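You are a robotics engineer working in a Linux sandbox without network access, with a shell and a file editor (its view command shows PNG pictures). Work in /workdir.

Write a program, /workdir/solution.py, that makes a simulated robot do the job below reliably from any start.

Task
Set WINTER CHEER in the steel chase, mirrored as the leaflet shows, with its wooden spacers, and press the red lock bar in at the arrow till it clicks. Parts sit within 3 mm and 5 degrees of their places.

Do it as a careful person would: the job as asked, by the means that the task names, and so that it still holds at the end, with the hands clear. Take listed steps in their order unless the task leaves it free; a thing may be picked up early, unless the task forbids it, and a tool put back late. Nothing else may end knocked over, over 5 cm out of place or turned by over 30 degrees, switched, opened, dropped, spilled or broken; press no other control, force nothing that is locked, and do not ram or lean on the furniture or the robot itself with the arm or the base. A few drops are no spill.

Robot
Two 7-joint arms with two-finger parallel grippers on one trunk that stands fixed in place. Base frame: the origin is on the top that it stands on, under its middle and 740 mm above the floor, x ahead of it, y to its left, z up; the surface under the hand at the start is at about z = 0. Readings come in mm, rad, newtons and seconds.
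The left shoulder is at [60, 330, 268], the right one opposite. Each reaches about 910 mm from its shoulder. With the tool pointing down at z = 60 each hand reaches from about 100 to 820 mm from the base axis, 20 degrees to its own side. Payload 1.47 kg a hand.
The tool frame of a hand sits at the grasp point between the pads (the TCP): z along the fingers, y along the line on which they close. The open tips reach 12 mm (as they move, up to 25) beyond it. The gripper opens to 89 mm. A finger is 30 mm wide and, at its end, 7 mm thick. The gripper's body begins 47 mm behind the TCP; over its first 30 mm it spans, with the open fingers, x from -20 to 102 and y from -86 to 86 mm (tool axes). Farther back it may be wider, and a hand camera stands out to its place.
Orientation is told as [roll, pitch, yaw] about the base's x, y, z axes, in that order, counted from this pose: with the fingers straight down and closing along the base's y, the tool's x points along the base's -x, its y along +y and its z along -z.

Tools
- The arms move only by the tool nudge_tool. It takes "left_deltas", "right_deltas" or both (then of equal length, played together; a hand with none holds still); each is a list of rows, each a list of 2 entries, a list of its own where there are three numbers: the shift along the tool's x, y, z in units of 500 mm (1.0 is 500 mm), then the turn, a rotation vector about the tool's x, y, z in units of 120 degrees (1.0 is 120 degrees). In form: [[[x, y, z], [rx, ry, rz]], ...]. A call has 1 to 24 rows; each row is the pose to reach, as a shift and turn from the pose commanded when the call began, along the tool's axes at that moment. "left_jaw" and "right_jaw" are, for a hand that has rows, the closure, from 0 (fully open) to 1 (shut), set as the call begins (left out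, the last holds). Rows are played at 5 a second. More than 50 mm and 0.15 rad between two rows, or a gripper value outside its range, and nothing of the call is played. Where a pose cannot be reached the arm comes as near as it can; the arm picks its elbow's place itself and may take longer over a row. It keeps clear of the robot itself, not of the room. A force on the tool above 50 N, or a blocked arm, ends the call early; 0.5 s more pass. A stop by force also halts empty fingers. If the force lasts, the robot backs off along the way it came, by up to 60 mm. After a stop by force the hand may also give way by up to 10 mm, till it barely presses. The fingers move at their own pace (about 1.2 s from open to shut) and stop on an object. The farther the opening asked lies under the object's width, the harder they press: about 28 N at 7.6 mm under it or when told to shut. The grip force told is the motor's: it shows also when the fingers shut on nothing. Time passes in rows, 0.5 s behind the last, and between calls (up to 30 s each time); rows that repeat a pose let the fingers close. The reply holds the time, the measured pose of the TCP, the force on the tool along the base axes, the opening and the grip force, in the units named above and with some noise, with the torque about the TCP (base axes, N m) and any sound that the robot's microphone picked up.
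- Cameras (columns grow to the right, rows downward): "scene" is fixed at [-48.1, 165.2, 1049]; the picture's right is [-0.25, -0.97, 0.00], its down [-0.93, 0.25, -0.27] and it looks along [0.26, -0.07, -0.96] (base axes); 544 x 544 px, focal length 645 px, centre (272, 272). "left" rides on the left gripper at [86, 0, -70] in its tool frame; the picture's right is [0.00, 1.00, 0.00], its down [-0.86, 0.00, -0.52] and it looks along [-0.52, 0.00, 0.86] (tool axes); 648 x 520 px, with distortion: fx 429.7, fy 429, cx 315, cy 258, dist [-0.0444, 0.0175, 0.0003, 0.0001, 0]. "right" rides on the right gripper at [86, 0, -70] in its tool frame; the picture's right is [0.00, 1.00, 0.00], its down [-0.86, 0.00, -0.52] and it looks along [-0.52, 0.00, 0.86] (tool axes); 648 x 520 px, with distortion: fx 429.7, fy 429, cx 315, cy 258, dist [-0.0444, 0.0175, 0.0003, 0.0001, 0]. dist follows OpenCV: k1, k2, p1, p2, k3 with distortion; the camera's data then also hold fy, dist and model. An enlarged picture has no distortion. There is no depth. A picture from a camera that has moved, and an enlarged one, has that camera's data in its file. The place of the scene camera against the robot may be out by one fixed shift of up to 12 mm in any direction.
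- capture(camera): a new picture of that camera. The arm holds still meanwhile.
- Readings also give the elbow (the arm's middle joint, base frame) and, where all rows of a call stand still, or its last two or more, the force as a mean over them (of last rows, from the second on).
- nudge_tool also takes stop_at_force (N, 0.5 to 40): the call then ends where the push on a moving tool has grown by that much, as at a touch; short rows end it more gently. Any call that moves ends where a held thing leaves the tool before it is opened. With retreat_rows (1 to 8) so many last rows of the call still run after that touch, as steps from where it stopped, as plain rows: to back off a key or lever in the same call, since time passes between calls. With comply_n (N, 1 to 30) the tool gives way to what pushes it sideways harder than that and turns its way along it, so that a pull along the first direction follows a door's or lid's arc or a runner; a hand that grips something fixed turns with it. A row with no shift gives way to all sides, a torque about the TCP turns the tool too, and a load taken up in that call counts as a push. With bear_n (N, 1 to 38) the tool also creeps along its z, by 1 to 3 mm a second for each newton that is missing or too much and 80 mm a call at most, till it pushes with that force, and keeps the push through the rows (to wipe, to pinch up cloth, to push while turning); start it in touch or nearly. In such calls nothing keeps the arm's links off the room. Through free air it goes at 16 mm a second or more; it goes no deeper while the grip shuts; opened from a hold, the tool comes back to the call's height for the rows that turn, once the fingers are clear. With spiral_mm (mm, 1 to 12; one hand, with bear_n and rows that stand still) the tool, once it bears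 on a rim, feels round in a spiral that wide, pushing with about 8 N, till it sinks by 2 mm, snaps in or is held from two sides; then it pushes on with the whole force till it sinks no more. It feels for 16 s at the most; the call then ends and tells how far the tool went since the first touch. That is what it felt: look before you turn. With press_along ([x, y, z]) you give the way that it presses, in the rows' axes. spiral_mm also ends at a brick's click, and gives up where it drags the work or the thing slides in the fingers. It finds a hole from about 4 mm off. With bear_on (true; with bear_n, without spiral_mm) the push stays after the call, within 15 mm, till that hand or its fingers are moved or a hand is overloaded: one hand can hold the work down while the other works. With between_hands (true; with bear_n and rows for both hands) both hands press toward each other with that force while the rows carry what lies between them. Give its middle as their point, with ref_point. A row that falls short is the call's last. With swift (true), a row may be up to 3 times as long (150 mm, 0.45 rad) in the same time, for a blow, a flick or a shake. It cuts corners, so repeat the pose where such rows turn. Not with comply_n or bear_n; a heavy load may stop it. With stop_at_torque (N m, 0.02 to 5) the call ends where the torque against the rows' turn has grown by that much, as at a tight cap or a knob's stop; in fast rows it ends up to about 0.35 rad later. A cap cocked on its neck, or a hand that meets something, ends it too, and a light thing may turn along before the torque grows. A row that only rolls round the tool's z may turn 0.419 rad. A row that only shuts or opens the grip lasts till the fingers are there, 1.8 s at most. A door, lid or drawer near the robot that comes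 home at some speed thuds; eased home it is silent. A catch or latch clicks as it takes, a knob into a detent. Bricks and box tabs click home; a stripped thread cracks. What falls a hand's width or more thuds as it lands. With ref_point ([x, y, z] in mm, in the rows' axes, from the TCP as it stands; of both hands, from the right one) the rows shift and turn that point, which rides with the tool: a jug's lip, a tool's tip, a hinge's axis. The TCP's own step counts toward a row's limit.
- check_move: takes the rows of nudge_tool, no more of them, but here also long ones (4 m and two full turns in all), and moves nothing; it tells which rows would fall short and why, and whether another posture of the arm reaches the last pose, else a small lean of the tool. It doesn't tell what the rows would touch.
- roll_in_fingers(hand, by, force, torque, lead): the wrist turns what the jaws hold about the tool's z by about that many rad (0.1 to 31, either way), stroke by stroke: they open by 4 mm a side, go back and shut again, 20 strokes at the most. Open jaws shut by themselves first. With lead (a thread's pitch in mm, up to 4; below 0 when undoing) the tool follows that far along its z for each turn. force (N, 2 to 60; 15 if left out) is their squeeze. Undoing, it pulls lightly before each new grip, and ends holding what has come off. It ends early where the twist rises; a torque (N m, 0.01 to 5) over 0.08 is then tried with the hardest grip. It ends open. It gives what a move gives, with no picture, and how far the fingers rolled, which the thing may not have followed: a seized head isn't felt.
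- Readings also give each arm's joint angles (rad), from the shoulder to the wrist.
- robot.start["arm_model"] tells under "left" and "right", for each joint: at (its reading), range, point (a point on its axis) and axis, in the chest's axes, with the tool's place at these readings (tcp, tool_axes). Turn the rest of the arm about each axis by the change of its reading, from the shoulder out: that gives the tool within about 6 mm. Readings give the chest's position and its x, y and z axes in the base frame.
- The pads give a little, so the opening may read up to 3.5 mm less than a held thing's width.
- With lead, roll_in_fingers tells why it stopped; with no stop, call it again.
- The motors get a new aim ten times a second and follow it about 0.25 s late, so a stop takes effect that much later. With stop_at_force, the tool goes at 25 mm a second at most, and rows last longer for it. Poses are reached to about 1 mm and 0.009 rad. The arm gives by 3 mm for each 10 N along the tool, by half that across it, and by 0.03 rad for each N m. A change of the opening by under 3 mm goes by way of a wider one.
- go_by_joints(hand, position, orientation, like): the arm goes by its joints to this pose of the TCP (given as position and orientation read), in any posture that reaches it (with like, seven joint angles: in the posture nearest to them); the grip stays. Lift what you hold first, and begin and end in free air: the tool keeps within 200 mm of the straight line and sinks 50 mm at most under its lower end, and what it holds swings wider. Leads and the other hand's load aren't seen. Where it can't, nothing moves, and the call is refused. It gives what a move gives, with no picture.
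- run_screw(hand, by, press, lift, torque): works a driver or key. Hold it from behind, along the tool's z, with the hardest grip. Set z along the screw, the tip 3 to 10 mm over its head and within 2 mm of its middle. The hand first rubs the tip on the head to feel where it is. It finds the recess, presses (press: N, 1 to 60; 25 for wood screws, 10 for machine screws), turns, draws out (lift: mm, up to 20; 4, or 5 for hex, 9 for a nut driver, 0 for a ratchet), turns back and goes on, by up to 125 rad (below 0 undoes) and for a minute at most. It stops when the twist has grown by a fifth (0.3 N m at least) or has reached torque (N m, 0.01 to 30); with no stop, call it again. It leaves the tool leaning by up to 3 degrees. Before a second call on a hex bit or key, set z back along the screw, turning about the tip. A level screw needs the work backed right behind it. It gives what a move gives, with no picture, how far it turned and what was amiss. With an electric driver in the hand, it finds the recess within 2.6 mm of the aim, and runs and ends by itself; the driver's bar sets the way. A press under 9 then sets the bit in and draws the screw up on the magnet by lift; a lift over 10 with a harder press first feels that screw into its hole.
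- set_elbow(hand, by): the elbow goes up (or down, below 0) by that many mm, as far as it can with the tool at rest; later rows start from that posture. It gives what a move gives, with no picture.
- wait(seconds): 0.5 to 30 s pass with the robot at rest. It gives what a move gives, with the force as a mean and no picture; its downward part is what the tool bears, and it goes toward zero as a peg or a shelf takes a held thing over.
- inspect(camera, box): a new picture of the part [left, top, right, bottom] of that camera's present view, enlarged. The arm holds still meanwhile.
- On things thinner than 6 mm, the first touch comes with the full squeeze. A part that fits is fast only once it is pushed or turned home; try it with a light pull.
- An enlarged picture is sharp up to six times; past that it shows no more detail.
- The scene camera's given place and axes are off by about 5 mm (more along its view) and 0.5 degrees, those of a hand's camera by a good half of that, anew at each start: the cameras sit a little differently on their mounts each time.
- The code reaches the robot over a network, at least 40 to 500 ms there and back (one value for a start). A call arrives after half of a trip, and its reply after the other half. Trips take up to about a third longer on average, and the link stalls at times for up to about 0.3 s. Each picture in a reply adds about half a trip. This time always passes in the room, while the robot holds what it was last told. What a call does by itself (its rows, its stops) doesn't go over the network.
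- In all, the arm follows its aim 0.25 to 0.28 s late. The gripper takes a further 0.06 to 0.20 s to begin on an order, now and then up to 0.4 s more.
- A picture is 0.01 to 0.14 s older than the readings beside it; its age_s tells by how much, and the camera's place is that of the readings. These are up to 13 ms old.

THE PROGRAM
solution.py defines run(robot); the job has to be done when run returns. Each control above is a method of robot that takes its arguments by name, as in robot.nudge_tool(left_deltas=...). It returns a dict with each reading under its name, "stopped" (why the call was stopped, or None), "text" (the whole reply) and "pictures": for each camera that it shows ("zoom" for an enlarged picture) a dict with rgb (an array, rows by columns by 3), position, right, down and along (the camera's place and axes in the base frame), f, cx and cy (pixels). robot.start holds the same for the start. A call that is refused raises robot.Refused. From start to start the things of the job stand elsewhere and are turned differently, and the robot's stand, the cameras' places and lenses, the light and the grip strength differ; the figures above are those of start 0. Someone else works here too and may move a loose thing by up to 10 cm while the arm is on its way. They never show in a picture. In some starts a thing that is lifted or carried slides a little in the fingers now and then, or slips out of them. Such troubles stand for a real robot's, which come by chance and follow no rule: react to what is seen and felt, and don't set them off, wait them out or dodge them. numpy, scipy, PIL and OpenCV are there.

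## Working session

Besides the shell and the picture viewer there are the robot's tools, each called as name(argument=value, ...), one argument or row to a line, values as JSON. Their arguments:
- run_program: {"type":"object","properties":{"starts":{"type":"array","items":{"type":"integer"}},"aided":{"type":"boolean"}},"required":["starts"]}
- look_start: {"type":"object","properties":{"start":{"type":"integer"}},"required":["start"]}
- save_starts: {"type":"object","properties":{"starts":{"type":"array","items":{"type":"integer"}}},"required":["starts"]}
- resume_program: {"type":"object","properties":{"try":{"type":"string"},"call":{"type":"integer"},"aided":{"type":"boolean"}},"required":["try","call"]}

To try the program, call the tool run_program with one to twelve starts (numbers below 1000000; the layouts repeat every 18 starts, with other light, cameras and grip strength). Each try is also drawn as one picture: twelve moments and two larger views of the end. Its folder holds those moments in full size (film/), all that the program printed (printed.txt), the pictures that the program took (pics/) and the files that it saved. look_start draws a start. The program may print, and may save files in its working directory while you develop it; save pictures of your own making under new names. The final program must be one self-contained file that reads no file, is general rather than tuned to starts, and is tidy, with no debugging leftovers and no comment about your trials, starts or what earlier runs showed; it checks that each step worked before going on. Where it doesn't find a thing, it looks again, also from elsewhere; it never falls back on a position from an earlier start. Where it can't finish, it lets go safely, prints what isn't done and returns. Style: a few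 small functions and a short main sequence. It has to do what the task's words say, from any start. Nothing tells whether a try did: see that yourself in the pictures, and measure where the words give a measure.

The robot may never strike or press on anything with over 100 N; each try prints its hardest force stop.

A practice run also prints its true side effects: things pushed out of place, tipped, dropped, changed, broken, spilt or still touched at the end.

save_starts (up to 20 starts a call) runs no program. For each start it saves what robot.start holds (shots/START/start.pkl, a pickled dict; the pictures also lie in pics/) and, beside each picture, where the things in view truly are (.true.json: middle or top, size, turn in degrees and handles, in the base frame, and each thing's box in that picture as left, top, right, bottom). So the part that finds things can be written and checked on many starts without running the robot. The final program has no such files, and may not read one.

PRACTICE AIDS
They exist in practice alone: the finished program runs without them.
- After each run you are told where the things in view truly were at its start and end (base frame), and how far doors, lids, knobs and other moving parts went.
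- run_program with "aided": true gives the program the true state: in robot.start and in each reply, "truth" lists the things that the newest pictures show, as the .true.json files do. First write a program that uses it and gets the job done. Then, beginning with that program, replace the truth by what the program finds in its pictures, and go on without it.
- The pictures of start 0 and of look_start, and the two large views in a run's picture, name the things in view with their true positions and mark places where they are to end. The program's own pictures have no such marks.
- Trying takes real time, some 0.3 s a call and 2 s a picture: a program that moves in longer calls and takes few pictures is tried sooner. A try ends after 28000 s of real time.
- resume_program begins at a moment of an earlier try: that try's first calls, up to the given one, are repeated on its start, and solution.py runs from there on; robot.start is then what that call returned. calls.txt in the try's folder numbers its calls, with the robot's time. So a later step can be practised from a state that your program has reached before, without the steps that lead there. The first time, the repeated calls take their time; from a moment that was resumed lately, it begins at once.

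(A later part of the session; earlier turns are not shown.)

```bash
cd /workdir/src; cat d_view.py e_find.py
```

```text
# ---------------------------------------------------------------- pictures

CAMERA = shift(86, 0, -70) @ turn(Y, -0.5432) @ turn(Z, np.pi / 2)  # a hand camera in its tool's frame
FOCAL, CENTRE, PICTURE = 429.5, np.array([315, 258]), np.array([648, 520])
SHADE, CONTRAST = 0.6, 0.05  # the share of brightness that edges disregard, and the change that makes a clear edge


class View:
    """A picture of a hand camera, with where the camera and the robot were."""

    def __init__(self, picture, arm):
        self.raw, self.side, self.fix = picture, arm.side, np.array(arm.camera_fix)  #DEBUG
        self.rgb = np.ascontiguousarray(picture["rgb"])
        self.tool, self.opening = arm.tool.copy(), arm.opening
        axes = Rotation.from_matrix(np.transpose([picture[key] for key in ("right", "down", "along")]))
        self.tool[:3, :3] = axes.as_matrix() @ CAMERA[:3, :3].T
        self.robot = np.r_[arm.spheres(), arm.other.spheres()]
        self.told_focal = np.array([picture["f"], picture.get("fy", picture["f"])])
        self.centre = np.array([picture["cx"], picture["cy"]]) - 0.5
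        self.radial = picture.get("dist", (0, 0))[:2]
        self.correct(arm.camera_fix)

    def correct(self, fix):
        """Apply a calibration: the camera's shift and turn on its mount, and the error of its focal length."""
        self.camera = self.tool @ CAMERA @ twist(fix[:6])
        self.eye, self.focal = self.camera[:3, 3], self.told_focal * (1 + fix[6])

    def pixels(self, points):
        local = (points - self.eye) @ self.camera[:3, :3]
        ray = local[..., :2] / np.maximum(local[..., 2:], 1e-3)
        square = np.minimum((ray * ray).sum(-1, keepdims=True), 4)
        return ray * (1 + square * (self.radial[0] + square * self.radial[1])) * self.focal + self.centre

    def point(self, pixels, height):
        """Where the rays through pixels are at this height."""
        ray = (pixels - self.centre) / self.focal
        square = (ray * ray).sum(-1, keepdims=True)
        ray = ray / (1 + square * (self.radial[0] + square * self.radial[1]))
        ray = np.concatenate([ray, np.ones_like(square)], -1) @ self.camera[:3, :3].T
        return self.eye + ray * (height - self.eye[Z]) / ray[..., 2:]

    def scale(self, point):
        """Pixels to the mm at a point."""
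        return self.focal[0] / max((point - self.eye) @ self.camera[:3, Z], 30)

    def shows(self, points, parts=()):
        """Which points lie in the picture and are hidden neither by the fingers nor by these parts."""
        pixels = self.pixels(points)
        seen = ((pixels > 2) & (pixels < np.array(self.rgb.shape[1::-1]) - 3)).all(1)
        finger = np.array([(-17, self.opening / 2 + 1.5, -60), (17, self.opening / 2 + 17, tip_depth(self.opening) + 1)])
        for box in (finger, np.sort(finger * (1, -1, 1), 0)):
            seen &= ~box_crossed(apply(inv(self.tool), self.eye), apply(inv(self.tool), points), *box)
        for part in parts:
            if part.distance(points).min() < 40:
                seen &= ~part.shape.covers(apply(inv(part.pose), self.eye), apply(inv(part.pose), points))
        return seen

    def levels(self, sigma):
        """The logarithm of the blurred picture."""
        return np.log(cv2.GaussianBlur(self.rgb.astype(np.float32), (0, 0), sigma) + 12)

    def colour(self, weights, sigma):
        return self.levels(sigma) @ np.float32(weights)


def sample(image, pixels):
    pixels = np.clip(pixels, -1e4, 1e4).astype(np.float32)
    return cv2.remap(image, pixels[..., 0], pixels[..., 1], cv2.INTER_LINEAR, borderMode=cv2.BORDER_REPLICATE)


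def blur_for(pixels):
    """One of a few blur widths, suited to samples that many pixels apart."""
    return 0.6 * 1.5 ** max(round(np.log(pixels * 0.8) / np.log(1.5)), 0)


def match(view, shape, pose, reach=0.0, step=1.5, others=()):
    """The part shifted across the table, by up to reach, to where its pattern matches best."""
    points, labels = shape.pattern(apply(inv(pose), view.eye))
    points = apply(pose, points)
    seen = view.shows(points, others)
    if seen[labels > 0].mean() < 0.5 or seen[labels == 0].sum() < 15:
        return Part(shape, pose)
    points, labels, middle = points[seen], labels[seen] - labels[seen].mean(), points.mean(0)
    steps = np.arange(-(reach // step), reach // step + 1) * step
    shifts = grid(steps, steps, [0])
    pixels = view.pixels(points) + (view.pixels(middle + shifts) - view.pixels(middle))[:, None]
    values = sample(view.colour(shape.colour, blur_for(0.7 * step * view.scale(middle))), pixels)
    low, high = [values[:, group].mean(1, keepdims=True) for group in (labels < 0, labels > 0)]
    values = np.clip(values, low, high)
    likeness = values @ np.float32(labels) / (len(labels) * labels.std() * np.hypot(values.std(1), 0.02))
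    return Part(shape, shift(*shifts[likeness.argmax()]) @ pose, likeness.max())


def edge_offsets(view, part, reach, others=()):
    """Points on a part's edges, the directions across them, how far off the picture has them, and their weights."""
    weights = part.shape.edge_weights(apply(inv(part.pose), view.eye))
    points = apply(part.pose, part.shape.edges[:, 0])
    used = (weights > 0) & view.shows(points, others)
    points, along = points[used], part.shape.edges[used, 1] @ part.pose[:3, :3].T
    across = np.cross(along, points - view.eye)
    across /= norm(across)[:, None]
    if not used.any():
        return points, across, np.zeros(0), np.zeros(0), np.zeros(0)
    scale = view.scale(points.mean(0))
    step = max(reach, 2 / scale) / 7
    places = np.arange(-8, 9)
    image = view.levels(blur_for(step * scale))
    lines = points[:, None] + places[:, None] * step * across[:, None]
    profile = sum(sample(image, view.pixels(lines + slide * along[:, None])) for slide in (-0.6, 0, 0.6)) / 3
    profile -= SHADE * profile.mean(2, keepdims=True)
    change = norm(profile[:, 2:] - profile[:, :-2])
    best = (change * np.exp(-(places[1:-1] / 6.0) ** 2))[:, 1:-1].argmax(1)
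    before, peak, after = change[np.arange(len(best))[:, None], best[:, None] + np.arange(3)].T
    fine = np.clip((after - before) / np.maximum(2 * (2 * peak - before - after), 1e-6), -1, 1)
    return points, across, (places[best + 2] + fine) * step, weights[used], np.minimum(peak / min(step * scale, 1) / CONTRAST, 1)


def twist_rows(pose, points, across):
    """How a small shift and turn in the axes of a pose moves points across their edges."""
    across = across @ pose[:3, :3]
    return np.c_[across, np.cross(apply(inv(pose), points), across)]


def robust_step(rows, offsets, weights, tolerance, freedom, pull):
    """Least-squares step that discounts outliers, drawn toward pull as far as the rows leave it open."""
    stiffness, step = 1 / np.square(freedom), np.zeros(len(freedom))
    for width in (3, 1.5, 1, 1):
        weighted = rows.T * weights / (tolerance * (1 + ((offsets - rows @ step) / (width * tolerance)) ** 2)) ** 2
        step = np.linalg.solve(weighted @ rows + np.diag(stiffness), weighted @ offsets + stiffness * pull)
    return step


LYING = (9, 9, 0.15, 0.006, 0.006, 0.3)  # how freely a fit may shift and turn a part, along and about its axes


def fit(view, part, freedom=LYING, reaches=(2.5, 1.6, 1, 0.7), others=()):
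    """The part moved so that its edges lie on those in the picture."""
    fitted = Part(part.shape, part.pose)
    for reach in reaches:
        points, across, offsets, weights, contrast = edge_offsets(view, fitted, reach, others)
        if len(points) < 12:
            return Part(part.shape, part.pose)
        tolerance = max(0.4 * reach, 0.6 / view.scale(points.mean(0)))
        rows = twist_rows(fitted.pose, points, across)
        step = robust_step(rows, offsets, weights * contrast, tolerance, freedom, untwist(inv(fitted.pose) @ part.pose))
        fitted.pose = fitted.pose @ twist(step)
        fitted.support = np.average((abs(offsets - rows @ step) < tolerance) * contrast, weights=weights)
    fitted.likeness = match(view, part.shape, fitted.pose, step=0.5, others=others).likeness
    return fitted


def calibrate(views, parts):
    """The camera correction with which the parts, fitted in the first view, agree in all views."""
    fix, freedom = np.zeros(7), np.r_[1, 1, 1, 0.003, 0.003, 0.003, 0.005, np.tile(LYING, len(parts))]
    first = [part.pose for part in parts]
    for reach in (9, 9, 6, 4, 2.5, 1.5, 1, 0.7, 0.7):
        system = []
        for view, (k, part) in itertools.product(views, enumerate(parts)):
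            view.correct(fix)
            points, across, offsets, weights, contrast = edge_offsets(view, part, reach)
            rows = np.zeros((len(points), len(freedom)))
            rows[:, :6] = -twist_rows(view.camera, points, across)
            rows[:, 6] = -(rows[:, :2] * apply(inv(view.camera), points)[:, :2]).sum(1)
            rows[:, 7 + 6 * k:13 + 6 * k] = twist_rows(part.pose, points, across)
            system.append(np.c_[rows, offsets, weights * contrast])
        system = np.concatenate(system)
        pull = np.concatenate([-fix] + [untwist(inv(part.pose) @ pose) for part, pose in zip(parts, first)])
        step = robust_step(system[:, :-2], system[:, -2], system[:, -1], 0.4 * reach, freedom, pull)
        fix = fix + step[:7]
        for part, move in zip(parts, step[7:].reshape(-1, 6)):
            part.pose = part.pose @ twist(move)
    return fix, np.average(abs(system[:, -2]) < 0.3, weights=system[:, -1])


def hidden(eye, points, centres, radii):
    """Whether one of the spheres stands between the eye and each point."""
    rays, ways = points - eye, centres - eye
    along = np.clip(rays @ ways.T / (rays * rays).sum(-1)[:, None], 0, 1)
    return (norm(along[..., None] * rays[:, None] - ways) < radii).any(1)


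def in_sight(camera, spheres, points):
    """Which points a hand camera sees well: from above, past the fingers and past the robot."""
    local = apply(inv(camera), points)
    pixels = local[:, :2] / np.maximum(local[:, 2:], 1) * FOCAL + CENTRE
    rays = camera[:3, 3] - points
    seen = ((pixels > 35) & (pixels < (610, 300))).all(1) & (rays[:, Z] > 0.77 * norm(rays))
    centres, radii = np.r_[spheres, MAST, [(45, 0, 96)]], np.r_[RADII, RADII, MAST_RADII, 30] + 8
    far = norm(centres - camera[:3, 3]) > 150
    seen[seen] = ~hidden(camera[:3, 3], points[seen], centres[far], radii[far])
    return seen


# ---------------------------------------------------------------- finding things

SURE = 0.72  # the score from which a part is taken to be there
RESTING = (9, 9, 0.7, 0.04, 0.04, 0.3)  # like LYING, for a part that may rest on the mat's edge


class Bench:
    """The arms, and what is known of the things before them."""

    def __init__(self, robot):
        self.room = Room()
        self.arms = left, right = [Arm(robot, side, self.room) for side in SHOULDERS]
        left.other, right.other = right, left
        self.loose, self.placed = [], []

    def known(self, shape):
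        return [part for part in self.loose if part.shape is shape]

    def beside(self, part):
        return [other for other in self.loose + self.placed if other is not part]


def aim(point, distance, yaw, lean):
    """The tool pose that puts a point in the middle of the hand's picture."""
    camera = turn(Z, yaw) @ turn(Y, lean) @ DOWN @ CAMERA
    camera[:3, 3] = point - distance * camera[:3, Z]
    return camera @ inv(CAMERA)


def go_to_one(arms, tools):
    """Bring one of the arms to whichever of the tool poses is the easiest to reach."""
    options = [(arm.best_posture([tool], like=(arm.joints + PARKED) / 2), arm) for arm in arms for tool in tools]
    for (_, joints), arm in sorted((option for option in options if option[0]), key=lambda option: option[0][0])[:4]:
        with contextlib.suppress(Trouble):
            arm.travel(joints)
            return arm
    raise Trouble("there is no place to look from")


def tour(bench, arms, centre=None):
    """Go from lookout to lookout until all the table has been in sight, beginning round a centre if one is given."""
    cells = grid(np.arange(0, 620, 25), np.arange(bench.room.wall[Y, 3], 470, 25), [20])
    worth = 1 if centre is None else 1 + 30 * (norm(cells - centre) < 130)
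    offset, lookouts = RANDOM.uniform(-25, 25, 3), []
    for arm, x, y, yaw in itertools.product(arms, (130, 270, 410), (-150, 0, 160, 320), range(4)):
        y = SHOULDERS[arm.side][Y] - y * np.sign(SHOULDERS[arm.side][Y])
        tool = aim(offset + (x, y, 400), 0, yaw * np.pi / 2, 0.35)
        if found := arm.best_posture([tool], FULL_OPENING):
            robot = np.r_[arm_spheres(arm.side, found[1], FULL_OPENING), arm_spheres(arm.other.side, PARKED, FULL_OPENING)]
            lookouts.append((arm, found[1], in_sight(tool @ CAMERA, robot, cells) * worth / (1 + found[0] / 10)))
    unseen, last = np.ones(len(cells)), None
    while lookouts:
        gains = [sight @ unseen * (1.4 if arm is last else 1) for arm, _, sight in lookouts]
        if max(gains) < 1:
            return
        last, joints, sight = lookouts.pop(np.argmax(gains))
        try:
            last.travel(joints)
        except Trouble:
            continue
        unseen[sight > 0] = 0
        yield last


def find_border(wood, points, outward, guess, reach, swing):
    """Contrast and pose, near the guess, of an outline that has bare wood on its outer side only."""
    shifts, found = grid(*[np.arange(-r, r + 1, 3) for r in reach]), []
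    for yaw in np.arange(-swing, swing + 0.001, 0.01):
        sides = [apply(guess @ turn(Z, yaw), points + step * np.array(outward))[:, :2] + shifts[:, None] for step in (4, -4)]
        contrast = np.subtract(*[sample(wood, side[..., ::-1] / 2 + len(wood) / 2).mean(1) for side in sides])
        found.append((contrast.max(), shift(*shifts[contrast.argmax()]) @ guess @ turn(Z, yaw)))
    return max(found, key=lambda entry: entry[0])


def measure_room(bench):
    """Look round until the mat and the leaflet's foot stand out from the wooden table."""
    cells = grid(np.arange(-800, 800, 2), np.arange(-800, 800, 2), [0])
    total, count = np.zeros((2, len(cells)), np.float32)
    rim = prism_edges(grid((-1, 1), (-1, 1))[[0, 2, 3, 1]] * MAT_SIZE / 2, 0, 0, 20)
    rim = rim[rim[:, 2, Y] < 0.5]
    foot = np.r_[grid([0], np.linspace(-205, 205, 42), [0]), grid(range(2, 14, 2), (-210, 210), [0])]
    foot_outward = [(-1, 0, 0)] * 42 + [(0, -1, 0), (0, 1, 0)] * 6
    for arm in itertools.islice(tour(bench, bench.arms), 6):
        view = arm.picture()
        seen = view.shows(cells) & (norm(cells - view.eye) < 1.6 * view.eye[Z])
        warmth = ndimage.map_coordinates(view.colour(WOOD, 0.9), view.pixels(cells[seen]).T[::-1], order=0)
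        total[seen] += np.tanh((warmth - np.percentile(warmth, 90) + 0.3) / 0.1)
        count[seen] += 1
    wood = cv2.GaussianBlur((total / np.maximum(count, 1)).reshape(800, 800), (0, 0), 1.5)
    mat_contrast, mat = find_border(wood, rim[:, 0], rim[:, 2], shift(340, -30), (130, 220), 0.2)
    foot_contrast, leaflet = find_border(wood, foot, foot_outward, mat @ shift(175), (90, 120), 0.15)
    wall_contrast, wall = find_border(wood, grid(range(-150, 151, 10), [0], [0]), (0, 1, 0), mat @ shift(y=-530), (0, 90), 0)
    log('room', mat_contrast, ps(mat), foot_contrast, ps(inv(mat) @ leaflet), wall_contrast, ps(inv(mat) @ wall))  #DEBUG
    if min(mat_contrast, foot_contrast) < 0.7:
        raise Trouble("the mat and the leaflet were not made out")
    bench.room.mat, bench.room.leaflet, bench.room.leaflet_half = mat, leaflet, 216
    bench.room.wall = wall if wall_contrast > 1 else mat @ shift(y=-525)


def spots(view):
    """Places that are redder than their surroundings, the reddest first: every part makes such a spot."""
    shrink = min(1.1 / view.scale(view.point(view.centre, 20)), 1)
    red = cv2.resize(view.colour(RED, 1.35), None, fx=shrink, fy=shrink, interpolation=cv2.INTER_AREA)
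    levels = np.uint8(np.clip((red - np.median(red)) * 200 + 60, 0, 255))
    excess = cv2.GaussianBlur(np.maximum(np.float32(levels) - cv2.medianBlur(levels, 75), 0) / 200, (0, 0), 5)
    peaks = (excess == ndimage.maximum_filter(excess, 21)) & (excess > 0.035)
    pixels = np.argwhere(peaks)[np.argsort(-excess[peaks]), ::-1]
    return view.point((pixels + 0.5) / shrink - 0.5, 19)


def best_of(parts):
    return max(parts, key=lambda part: part.score)


def search(view, shape, point, reach, anchor=0.0):
    """The best fit of a shape that stands, turned any way, within reach of a point (by a spot anchor along its x)."""
    step = 1.3 + shape.size.max() / 70
    yaws = np.arange(0, np.pi if shape.symmetric else 2 * np.pi, 3.5 * step / shape.size.max())
    rough = [match(view, shape, flat(*point, yaw) @ shift(-anchor), reach, step) for yaw in yaws]
    return fit(view, best_of(rough), RESTING, (4, 2.5, 1.6, 1, 0.7))


def ink_likeness(view, part):
    """How well the ink of a letter agrees with the picture, point by point."""
    face = grid(*[np.arange(-r, r, 0.6) for r in part.shape.size[:2] / 2 - 1.5], [LETTER_HEIGHT])
    rays = face - apply(inv(part.pose), view.eye)
    ink = [part.shape.inked(face - rays / rays[:, 2:] * depth) for depth in np.linspace(0, LETTER_HEIGHT - LETTER_BODY, 3)]
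    tan = sample(view.colour(TAN, blur_for(0.3 * view.scale(part.top))), view.pixels(apply(part.pose, face))[None])[0]
    low, high = np.percentile(tan, (30, 96))
    tan = np.clip((tan - low) / (high - low + 1e-6), 0.15, 0.6)
    return -np.corrcoef(tan, 0.4 * ink[0] + 0.6 * np.any(ink, 0))[0, 1] if np.ptp(tan) else 0


def read_letter(view, part):
    """The letter, and its way up, that fits best where a letter was found."""
    turns = [turn(Z, k * np.pi / 2) for k in range(0, 4, 1 if part.shape.size[X] > 35 else 2)]
    rivals = [shape for shape in LETTERS.values() if abs(shape.size[X] - part.shape.size[X]) < 5]
    fits = [fit(view, Part(shape, part.pose @ way)) for shape in rivals for way in turns]
    log('read', *[(p.shape.name, round(float(ink_likeness(view, p)), 2), round(float(p.score), 2)) for p in sorted(fits, key=lambda p: -ink_likeness(view, p))[:3]])  #DEBUG
    return max(fits, key=lambda letter: ink_likeness(view, letter) + letter.score / 2)


def zoom_on(arm, view, point, half):
    """An enlarged picture of a square of that half width round a point."""
    size = PICTURE / PICTURE[1] * np.clip(half * view.scale(point), 44, 259)
    centre = np.clip(view.pixels(point), size, PICTURE - size)
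    return arm.picture([*centre - size, *centre + size])


def identify(bench, arm, view, spot):
    """The part that makes a spot in a view, or None."""
    foot = np.r_[spot[:2], bench.room.ground(spot)]
    for shape, reach, anchor in ((CHASE, 9, ARROW[:, X].mean()), (LOCK, 48, 0), (BAR, 75, 0)):
        if not any(part.shape is shape for part in bench.beside(None)):
            part = search(view, shape, foot, reach, anchor)
            log('big', pp(part))  #DEBUG
            if part.score > SURE and part.likeness > 0.7:
                return part
    close = zoom_on(arm, view, spot, 55)
    fits = [search(close, shape, foot, 12) for shape in (SPACER, *LETTERS.values())]
    log('small', spot, *[pp(p) for p in sorted(fits, key=lambda p: -p.score)[:2]])  #DEBUG
    part = best_of(fits)
    if part.shape is not SPACER:
        part = read_letter(close, part)
    return part if part.score > SURE else None


def scan(bench, arm):
    """Bring the list of loose parts up to date with what the hand's camera shows."""
    view = arm.picture()
    found = spots(view)
    for part in list(bench.loose):
        in_view = in_sight(view.camera, view.robot, apply(part.pose, part.shape.corners)).all()
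        if part.shape is not CHASE and in_view and not (part.distance(found) < 9).any():
            log('gone', pp(part))  #DEBUG
            bench.loose.remove(part)
    for spot in found[in_sight(view.camera, view.robot, found) & (bench.room.distance(found) > 3)]:
        if all(part.distance(spot) > 9 for part in bench.beside(None)) and (part := identify(bench, arm, view, spot)):
            log('found', pp(part), versus(arm, part))  #DEBUG
            bench.loose = [other for other in bench.loose if apart(other.pose, part.pose) > 12] + [part]
    return view


def look_for(bench, shapes, centre=None):
    """Look round until all these shapes are known to lie somewhere."""
    def missing():
        return {shape.name for shape in shapes if len(bench.known(shape)) < shapes.count(shape)}

    for attempt in range(3):
        if attempt == 2:  # a letter may have been misread
            bench.loose = [part for part in bench.loose if not isinstance(part.shape, Letter)]
        lookouts = tour(bench, [arm for arm in bench.arms if not len(arm.load)], centre)
        while missing() and (arm := next(lookouts, None)):
            scan(bench, arm)
        if not missing():
            return
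    raise Trouble("not found: " + ", ".join(missing()))


def calibrate_camera(bench, arm):
    """Learn how a camera sits on its mount by looking at one letter from all round."""
    letters = [part for part in bench.loose if isinstance(part.shape, Letter) and part.shape.size[X] > 20
               and (abs(apply(inv(bench.room.mat), part.top)[:2]) < MAT_SIZE / 2 - 15).all()]
    if not letters:
        raise Trouble("no letter lies flat on the mat")
    letter = min(letters, key=lambda part: norm(part.top - (330, SHOULDERS[arm.side][Y] / 3, 0)))
    views = []
    for quarter, distance, lean in ((-2, 150, 0), (-1, 150, 0), (-1, 250, 0.45), (0, 150, 0), (1, 180, -0.25), (1, 150, 0)):
        with contextlib.suppress(Trouble):
            go_to_one([arm], [aim(letter.top, distance, quarter * np.pi / 2 + yaw, lean) for yaw in (-0.4, 0, 0.4)])
            arm.nudge(np.zeros(6))
            views.append(arm.picture([*CENTRE - PICTURE / 4, *CENTRE + PICTURE / 4]))
    start = Part(letter.shape, flat(*letter.pose[:2, 3], 0, yaw_of(letter.pose)))
    fix, agreement = calibrate(views, [start]) if len(views) > 3 else (None, 0)
    log('calibrated', arm.side, len(views), None if fix is None else fix * (1, 1, 1, 1e3, 1e3, 1e3, 100), agreement, pp(start), versus(arm, start))  #DEBUG
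    if agreement < 0.7:
        bench.loose.remove(letter)
        raise Trouble(f"the {arm.side} camera's pictures do not agree")
    arm.camera_fix = fix
```

```bash
cd /workdir/src; cat f_hand.py z_debug.py
```

```text
# ---------------------------------------------------------------- picking up and putting down

RISE = 42  # how far above its place a part is carried
TOUCH = 6  # newtons that end a careful move
HELD = (6, 6, 2, 0.1, 0.1, 0.1)  # like LYING, for a part in the fingers
FINGER_HALF = 15


@dataclass
class Grip:
    pose: np.ndarray  # of the tool, in the part's frame
    width: float


@dataclass
class Plan:
    cost: float
    part: Part
    arm: Arm
    grip: Grip
    joints: np.ndarray
    target: np.ndarray
    hold: np.ndarray = None  # the part's pose in the tool's frame, once it is held


def grip_at(x, y, height, yaw, width, lean=0.0):
    """The grip that has the finger tips at this place on a part."""
    return Grip(flat(x, y, height, yaw) @ turn(Y, lean) @ DOWN @ shift(z=-tip_depth(width)), width)


def setting_grips(shape):
    """Grips that keep the fingers clear of the chase and of what is in it."""
    if shape is LOCK:
        x, height, width = -FINGER_HALF - 1.5, 10, 28
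    elif shape is BAR:
        x, height, width = 0, 5, shape.size[Y]
    else:
        x, height, width = min(shape.size[X] / 2 - FINGER_HALF - 2.2, 0), 11.5 if shape is SPACER else 13, LETTER_LENGTH
    return [grip_at(x, 0, height, yaw, width) for yaw in (0, np.pi)]


def other_grips(shape):
    """Grips that serve to fetch a part from an awkward place."""
    grips = []
    for quarter, offset, lean in itertools.product(range(4), (0, -0.33, 0.33), (0, -0.35, 0.35)):
        along, across = (Y, X) if quarter % 2 else (X, Y)
        middle, width = np.zeros(2), shape.size[across]
        middle[along] = offset * shape.size[along]
        if shape is LOCK and across == X and offset:
            middle[X], width = 8, 16
        if width < 50:
            grips.append(grip_at(*middle, shape.size[Z] / 2 - 1 + 5 * abs(lean), quarter * np.pi / 2, width, lean))
    return setting_grips(shape) + grips


def free_opening(tool, width, others):
    """The widest opening round a grip at which the fingers are clear of other parts, or None."""
    edge, tip = np.linspace(-FINGER_HALF, FINGER_HALF, 11), tip_depth(width)
    for opening in width + np.array([16, 12, 9, 6, 4]):
        finger = np.concatenate([grid(edge, np.linspace(width / 2 + 2, opening / 2 + thickness, 6), [tip - up])
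                                 for up, thickness in ((0, 7), (8, 13), (16, 13))])
        points = apply(tool, np.r_[finger, finger * (1, -1, 1)])
        if all(part.distance(points).min() > 1 for part in others):
            return opening
    return None


def reach(arm, tool, opening, like=None):
    """Cost and posture above a tool pose, from which the arm can go down to it; or None."""
    return arm.best_posture([shift(z=RISE) @ tool, tool], opening, like)


def pick_options(bench, part, grips):
    """The arms and grips with which a part can be lifted, as plans without a target."""
    for grip, arm in itertools.product(grips, bench.arms):
        tool = part.pose @ grip.pose
        opening = free_opening(tool, grip.width, bench.beside(part))
        if opening and (found := reach(arm, tool, opening)):
            cost = found[0] + 4 / (opening - grip.width) + 10 * (1 + tool[Z, Z])
            yield Plan(cost, part, arm, grip, found[1], None)


def best_plan(options, target):
    """The cheapest of the options that can also put the part at the target, or None."""
    plans = [replace(plan, cost=plan.cost + found[0], target=target) for plan in options
             if (found := reach(plan.arm, target @ plan.grip.pose, plan.grip.width + 8))]
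    return min(plans, key=lambda plan: plan.cost, default=None)


def free_spots(bench, part):
    """Poses on the mat with room round them for the part and the fingers, the roomiest first."""
    outline = grid(*[np.linspace(-r, r, 3 + int(r / 6)) for r in part.shape.size[:2] / 2], [9])
    poses = np.array([bench.room.mat @ flat(x, y, 0, yaw) for x, y, yaw in
                      grid(range(-110, 111, 20), range(-290, 291, 20), np.arange(4) * np.pi / 2)])
    points = apply(poses, outline)
    room = np.min([other.distance(points).min(1) for other in bench.beside(part)], 0)
    room[bench.room.ground(points).min(1) < 0] = 0
    order = np.argsort(norm(poses[:, :2, 3] - (300, 0)) / 15 - np.minimum(room, 45))
    return poses[order[room[order] > 24]]


def plan_move(bench, parts, target):
    """How to bring one of the parts to the target or, failing that, to a spot from which it can be done."""
    direct = best_plan([option for part in parts for option in pick_options(bench, part, setting_grips(part.shape))], target)
    if direct:
        return direct
    for part in parts:
        options = sorted(pick_options(bench, part, other_grips(part.shape)), key=lambda plan: plan.cost)[:8]
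        onward = [(arm, grip) for arm in bench.arms for grip in setting_grips(part.shape)
                  if reach(arm, target @ grip.pose, grip.width + 8)]
        for spot in free_spots(bench, part)[:60] if options else ():
            if any(reach(arm, spot @ grip.pose, FULL_OPENING) for arm, grip in onward) and (plan := best_plan(options, spot)):
                return plan
    raise Trouble(f"the {parts[0].shape.name} cannot be gripped where it lies")


def relocate(view, part, freedom, others=(), reach=8):
    """The best fit of a part near where it is thought to be."""
    starts = part, match(view, part.shape, part.pose, reach, others=others)
    return best_of(fit(view, start, freedom, (4, 2.5, 1.6, 1, 0.7), others) for start in starts)


def confirm(bench, view, part):
    """Measure a loose part anew; it is forgotten if it is no longer there."""
    found = relocate(view, part, RESTING, bench.beside(part))
    if isinstance(part.shape, Letter):
        found = fit(view, read_letter(view, found), RESTING)
        if found.shape.symmetric and found.pose[:3, X] @ part.pose[:3, X] < 0:
            found.pose = found.pose @ turn(Z, np.pi)
    log('confirm', pp(found), versus(None, found))  #DEBUG
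    same = found.shape is part.shape and found.pose[:3, X] @ part.pose[:3, X] > 0.9
    part.shape, part.pose = found.shape, found.pose
    bench.loose = [other for other in bench.loose if apart(other.pose, part.pose) > 12] + [part] * bool(found.score > SURE)
    if found.score < SURE or not same:
        raise Trouble("a part is not where it was seen")


def find_in_hand(arm, view, part, hold):
    """Where a part sits in the tool's frame, given about where it should."""
    found = relocate(view, Part(part.shape, view.tool @ hold), HELD)
    log('in hand', pp(found), 'change', ps(inv(view.tool @ hold) @ found.pose))  #DEBUG
    if found.support < 0.55:
        raise Trouble(f"the {part.shape.name} is not seen in the fingers")
    part.pose = found.pose
    arm.load = apply(inv(view.tool) @ part.pose, part.shape.corners)
    return inv(view.tool) @ part.pose


def check_grip(plan):
    if not -4 < plan.arm.opening - plan.grip.width < 1.5:
        raise Trouble(f"the {plan.part.shape.name} is not in the fingers")


def pick_up(bench, plan):
    """Grip and lift a part. Gives its pose in the tool's frame."""
    arm, part, grip = plan.arm, plan.part, plan.grip
    arm.set_opening(grip.width + 16)
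    arm.travel(plan.joints)
    confirm(bench, scan(bench, arm), part)
    if arm.move(shift(z=18) @ part.pose @ grip.pose, stop_at_force=TOUCH):
        raise Trouble("something is in the way of the fingers")
    confirm(bench, arm.picture(), part)
    tool = part.pose @ grip.pose
    opening = free_opening(tool, grip.width, bench.beside(part))
    if not opening:
        raise Trouble("there is no room for the fingers")
    arm.move(shift(z=15) @ tool, opening=opening, rest=2)
    if arm.settle(tool, row_length=3, stop_at_force=TOUCH):
        raise Trouble("something is in the way of the fingers")
    arm.set_opening(grip.width - 10)
    check_grip(plan)
    bench.loose.remove(part)
    hold = inv(arm.tool) @ part.pose
    arm.move(shift(z=RISE) @ tool)
    check_grip(plan)
    return find_in_hand(arm, arm.picture(), part, hold)


def carry(plan, hold, target):
    """Bring the held part above a target."""
    arm = plan.arm
    found = reach(arm, target @ inv(hold), plan.grip.width + 8, like=0.7 * arm.joints + 0.3 * PARKED)
    if not found:
        raise Trouble("the arm cannot reach the place")
    arm.travel(found[1])
    check_grip(plan)


def let_go(arm):
    arm.set_opening(arm.opening + 7)
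    arm.load = np.zeros((0, 3))
    arm.move(shift(z=RISE) @ arm.tool, row_length=10)


def put_down(bench, plan, hold):
    """Stand the held part on a free spot."""
    arm, part = plan.arm, plan.part
    carry(plan, hold, plan.target)
    hold = find_in_hand(arm, arm.picture(), part, hold)
    arm.move(shift(z=4) @ plan.target @ inv(hold), stop_at_force=TOUCH)
    arm.move(shift(z=-0.5) @ plan.target @ inv(hold), row_length=1.5, stop_at_force=4)
    part.pose = arm.tool @ hold
    if part.pose[Z, 3] > 4:
        raise Trouble("the spot is not free")
    let_go(arm)
    bench.loose.append(part)


# ---------------------------------------------------------------- setting the type

def row(shapes, y):
    """Places, in the chase's frame, of shapes set side by side from the end opposite the arrow."""
    ends = POCKET[X] - np.cumsum([shape.size[X] + 0.1 for shape in shapes])
    return [Part(shape, shift(end + shape.size[X] / 2, y, FLOOR)) for shape, end in zip(shapes, ends)]


SLOTS = (row([BAR], 0) + row([LETTERS[name] for name in "WINTER"], 30.4)
         + row([SPACER, *(LETTERS[name] for name in "CHEER"), SPACER], -30.4)
         + [Part(LOCK, shift(0.3 - POCKET[X], 0, FLOOR))])


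def the_chase(bench):
    return bench.known(CHASE)[0]


def track_chase(bench, view, freedom, held=()):
    """Follow the chase, and what is in it, in a new view."""
    chase = the_chase(bench)
    found = fit(view, chase, freedom, (6, 4, 2.5, 1.6, 1, 0.7), [*bench.beside(chase), *held])
    log('chase', pp(found), 'change', ps(inv(chase.pose) @ found.pose))  #DEBUG
    if found.support < 0.45:
        bench.loose.remove(chase)
        raise Trouble("the chase is not where it was")
    for part in bench.placed:
        part.pose = found.pose @ inv(chase.pose) @ part.pose
    chase.pose = found.pose
    return chase.pose


def look_into_chase(bench, arms, count):
    """Measure the chase and the parts in its first slots."""
    chase = the_chase(bench)
    arm = go_to_one(arms, [aim(chase.top, 240, yaw_of(chase.pose) + k * np.pi / 4, 0.3) @ shift(x=-35) for k in range(8)])
    arm.set_opening(FULL_OPENING)
    view = arm.picture()
    frame = track_chase(bench, view, (9, 9, 0.5, 0.02, 0.02, 0.3))
    expected = bench.placed + [Part(slot.shape, frame @ slot.pose) for slot in SLOTS[len(bench.placed):count]]
    bench.placed = []
    for part, slot in zip(expected, SLOTS):
        found = relocate(view, part, RESTING, [other for other in expected if other is not part], 4)
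        log('slot', found.shape.name, ps(inv(frame @ slot.pose) @ found.pose), found.likeness, found.support, versus(arm, found))  #DEBUG
        bench.placed.append(found)


def lower_into(bench, plan, hold, slot):
    """Lower the held part into its slot, close up to the parts before it."""
    arm, part, side = plan.arm, plan.part, np.sign(slot.pose[Y, 3])
    carry(plan, hold, plan.target @ shift(-4, 2 * side, -FLOOR))
    view = arm.picture()
    hold = find_in_hand(arm, view, part, hold)
    place = track_chase(bench, view, LYING, [part]) @ slot.pose
    tips = apply(inv(hold), grid((-FINGER_HALF, FINGER_HALF), [0], [tip_depth(arm.opening)]))[:, Z].min()
    if part.shape is BAR:
        way = [(-3, -0.4, 11), (-3, -0.4, 1.5), (-0.4, -0.4, 0.5)]
    elif part.shape is LOCK:
        way = [(-5, 0, 26), (-5, 0, 10), (0.6, 0, 10), (0.2, 0, 9), (0.2, 0, 2)]
    else:
        drop = max(BAR.size[Z] + 0.8 - tips, 0.5)
        way = [(-4, 2 * side, 25), (-4, 2 * side, 12), (-3, 0, 10), (-3, 0, drop), (0.2, 0, drop)]
    for point in way:
        stopped = arm.settle(place @ shift(*point) @ inv(hold), row_length=3, stop_at_force=TOUCH)
        log('at', point, ps(inv(place) @ arm.tool @ hold), stopped)  #DEBUG
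    arm.picture()  #DEBUG
    if (inv(place) @ arm.tool @ hold)[Z, 3] > 7.5:
        raise Trouble(f"the {part.shape.name} does not go in")
    let_go(arm)


def press_lock(bench):
    """Press the lock bar down with shut fingers."""
    lock = bench.placed[-1]
    tools = [lock.pose @ grip_at(6, 0, LOCK.size[Z], yaw, 0).pose for yaw in (np.pi / 2, -np.pi / 2, 0, np.pi)]
    (_, joints), arm, tool = min(((found, arm, tool) for arm in bench.arms for tool in tools[:2] if (found := reach(arm, tool, 0))), key=lambda option: option[0][0])
    arm.set_opening(0)
    arm.travel(joints)
    arm.settle(shift(z=8) @ tool)
    for force in (5, 10, 15):
        arm.move(shift(z=-12) @ tool, row_length=0.8, stop_at_force=force)
        if "click" in arm.reply["text"]:
            break
    arm.move(shift(z=RISE) @ tool)


def recover(bench, plan):
    """After a mishap: lift the hand, and stand what it still holds on a free spot."""
    arm = plan.arm
    if plan.hold is None or arm.opening < plan.grip.width - 6:
        arm.load = np.zeros((0, 3))
        arm.set_opening(max(arm.opening, plan.grip.width) + 5)
    if (rise := RISE - arm.lowest(arm.joints)) > 3:
        arm.move(shift(z=rise) @ arm.tool)


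def set_next(bench):
    """Bring the next part to its slot."""
    count = len(bench.placed)
    slot, centre = SLOTS[count], None
    for _ in range(6):
        plan = None
        try:
            look_for(bench, [CHASE, slot.shape], centre)
            target = the_chase(bench).pose @ slot.pose
            plan = plan_move(bench, bench.known(slot.shape), target)
            log('PLAN', pp(plan.part), plan.arm.side, ps(plan.grip.pose), plan.cost, 'direct' if plan.target is target else ps(plan.target))  #DEBUG
            plan.hold = pick_up(bench, plan)
            if plan.target is target:
                lower_into(bench, plan, plan.hold, slot)
                look_into_chase(bench, [plan.arm], count + 1)
                return
            put_down(bench, plan, plan.hold)
        except Trouble as trouble:
            log('TROUBLE', trouble)  #DEBUG
            if plan:
                recover(bench, plan)
                centre = plan.part.top
    raise Trouble(f"the {slot.shape.name} could not be set")


def run(robot):
    bench = Bench(robot)
    measure_room(bench)
    look_for(bench, [CHASE] + [slot.shape for slot in SLOTS])
    for arm in bench.arms:
        calibrate_camera(bench, arm)
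    pickle.dump((vars(bench.room), [(p.shape.name, p.pose) for p in bench.loose], [a.camera_fix for a in bench.arms]), open('bench.pkl', 'wb'))  #DEBUG
    look_into_chase(bench, bench.arms, 0)
    while len(bench.placed) < len(SLOTS):
        set_next(bench)
    press_lock(bench)
    look_into_chase(bench, bench.arms, len(SLOTS))


import pickle, time
np.set_printoptions(precision=2, suppress=True, linewidth=200)
LOGF = []
T0 = time.time()
def log(*a):
    if not LOGF: LOGF.append(open('log.txt', 'w'))
    print(int(time.time() - T0), *[round(float(x), 2) if isinstance(x, (float, np.floating)) else x for x in a], file=LOGF[0], flush=True)
def extra(r):
    return ' | '.join(l[:110] for l in r['text'].split('\n') if not l.startswith(('left_', 'right_', 'chest', 'clock', 'left joints allow', 'right joints allow')))
def ps(pose):
    return '(' + ' '.join(f'{v:.1f}' for v in pose[:3, 3]) + ' / ' + ' '.join(f'{v:.1f}' for v in Rotation.from_matrix(pose[:3, :3]).as_euler('xyz', degrees=True)) + ')'
def pp(p):
    return f"{p.shape.name}{ps(p.pose)} {p.likeness:.2f} {p.support:.2f};"
TRUTH = [[]]
def versus(arm, part):
    if not TRUTH[0]: return ''
    c = apply(part.pose, (0, 0, part.shape.size[Z] / 2))
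    t = min(TRUTH[0], key=lambda t: np.linalg.norm(c[:2] - t['centre'][:2]))
    return f"TRUE {t['name']} d={c[:2] - t['centre'][:2]} yaw {t['yaw']} tilt {t['tilt']} z {t['foot_top_z']}"
SAVED = [0]
def keep(view, reply):
    if 'truth' in reply:
        t = reply['truth']; TRUTH[0] = t['things'] if isinstance(t, dict) else t
    d = {k: v for k, v in view.raw.items()}
    d['rgb'] = cv2.imencode('.jpg', d['rgb'], [cv2.IMWRITE_JPEG_QUALITY, 97, cv2.IMWRITE_JPEG_SAMPLING_FACTOR, cv2.IMWRITE_JPEG_SAMPLING_FACTOR_444])[1]
    SAVED[0] += 1
    with open('views.pkl', 'ab') as f: pickle.dump(dict(tag='', n=SAVED[0], raw=d, tool=view.tool, side=view.side, opening=view.opening, fix=view.fix, robot=view.robot, truth=TRUTH[0]), f)
    log('view', SAVED[0])
```

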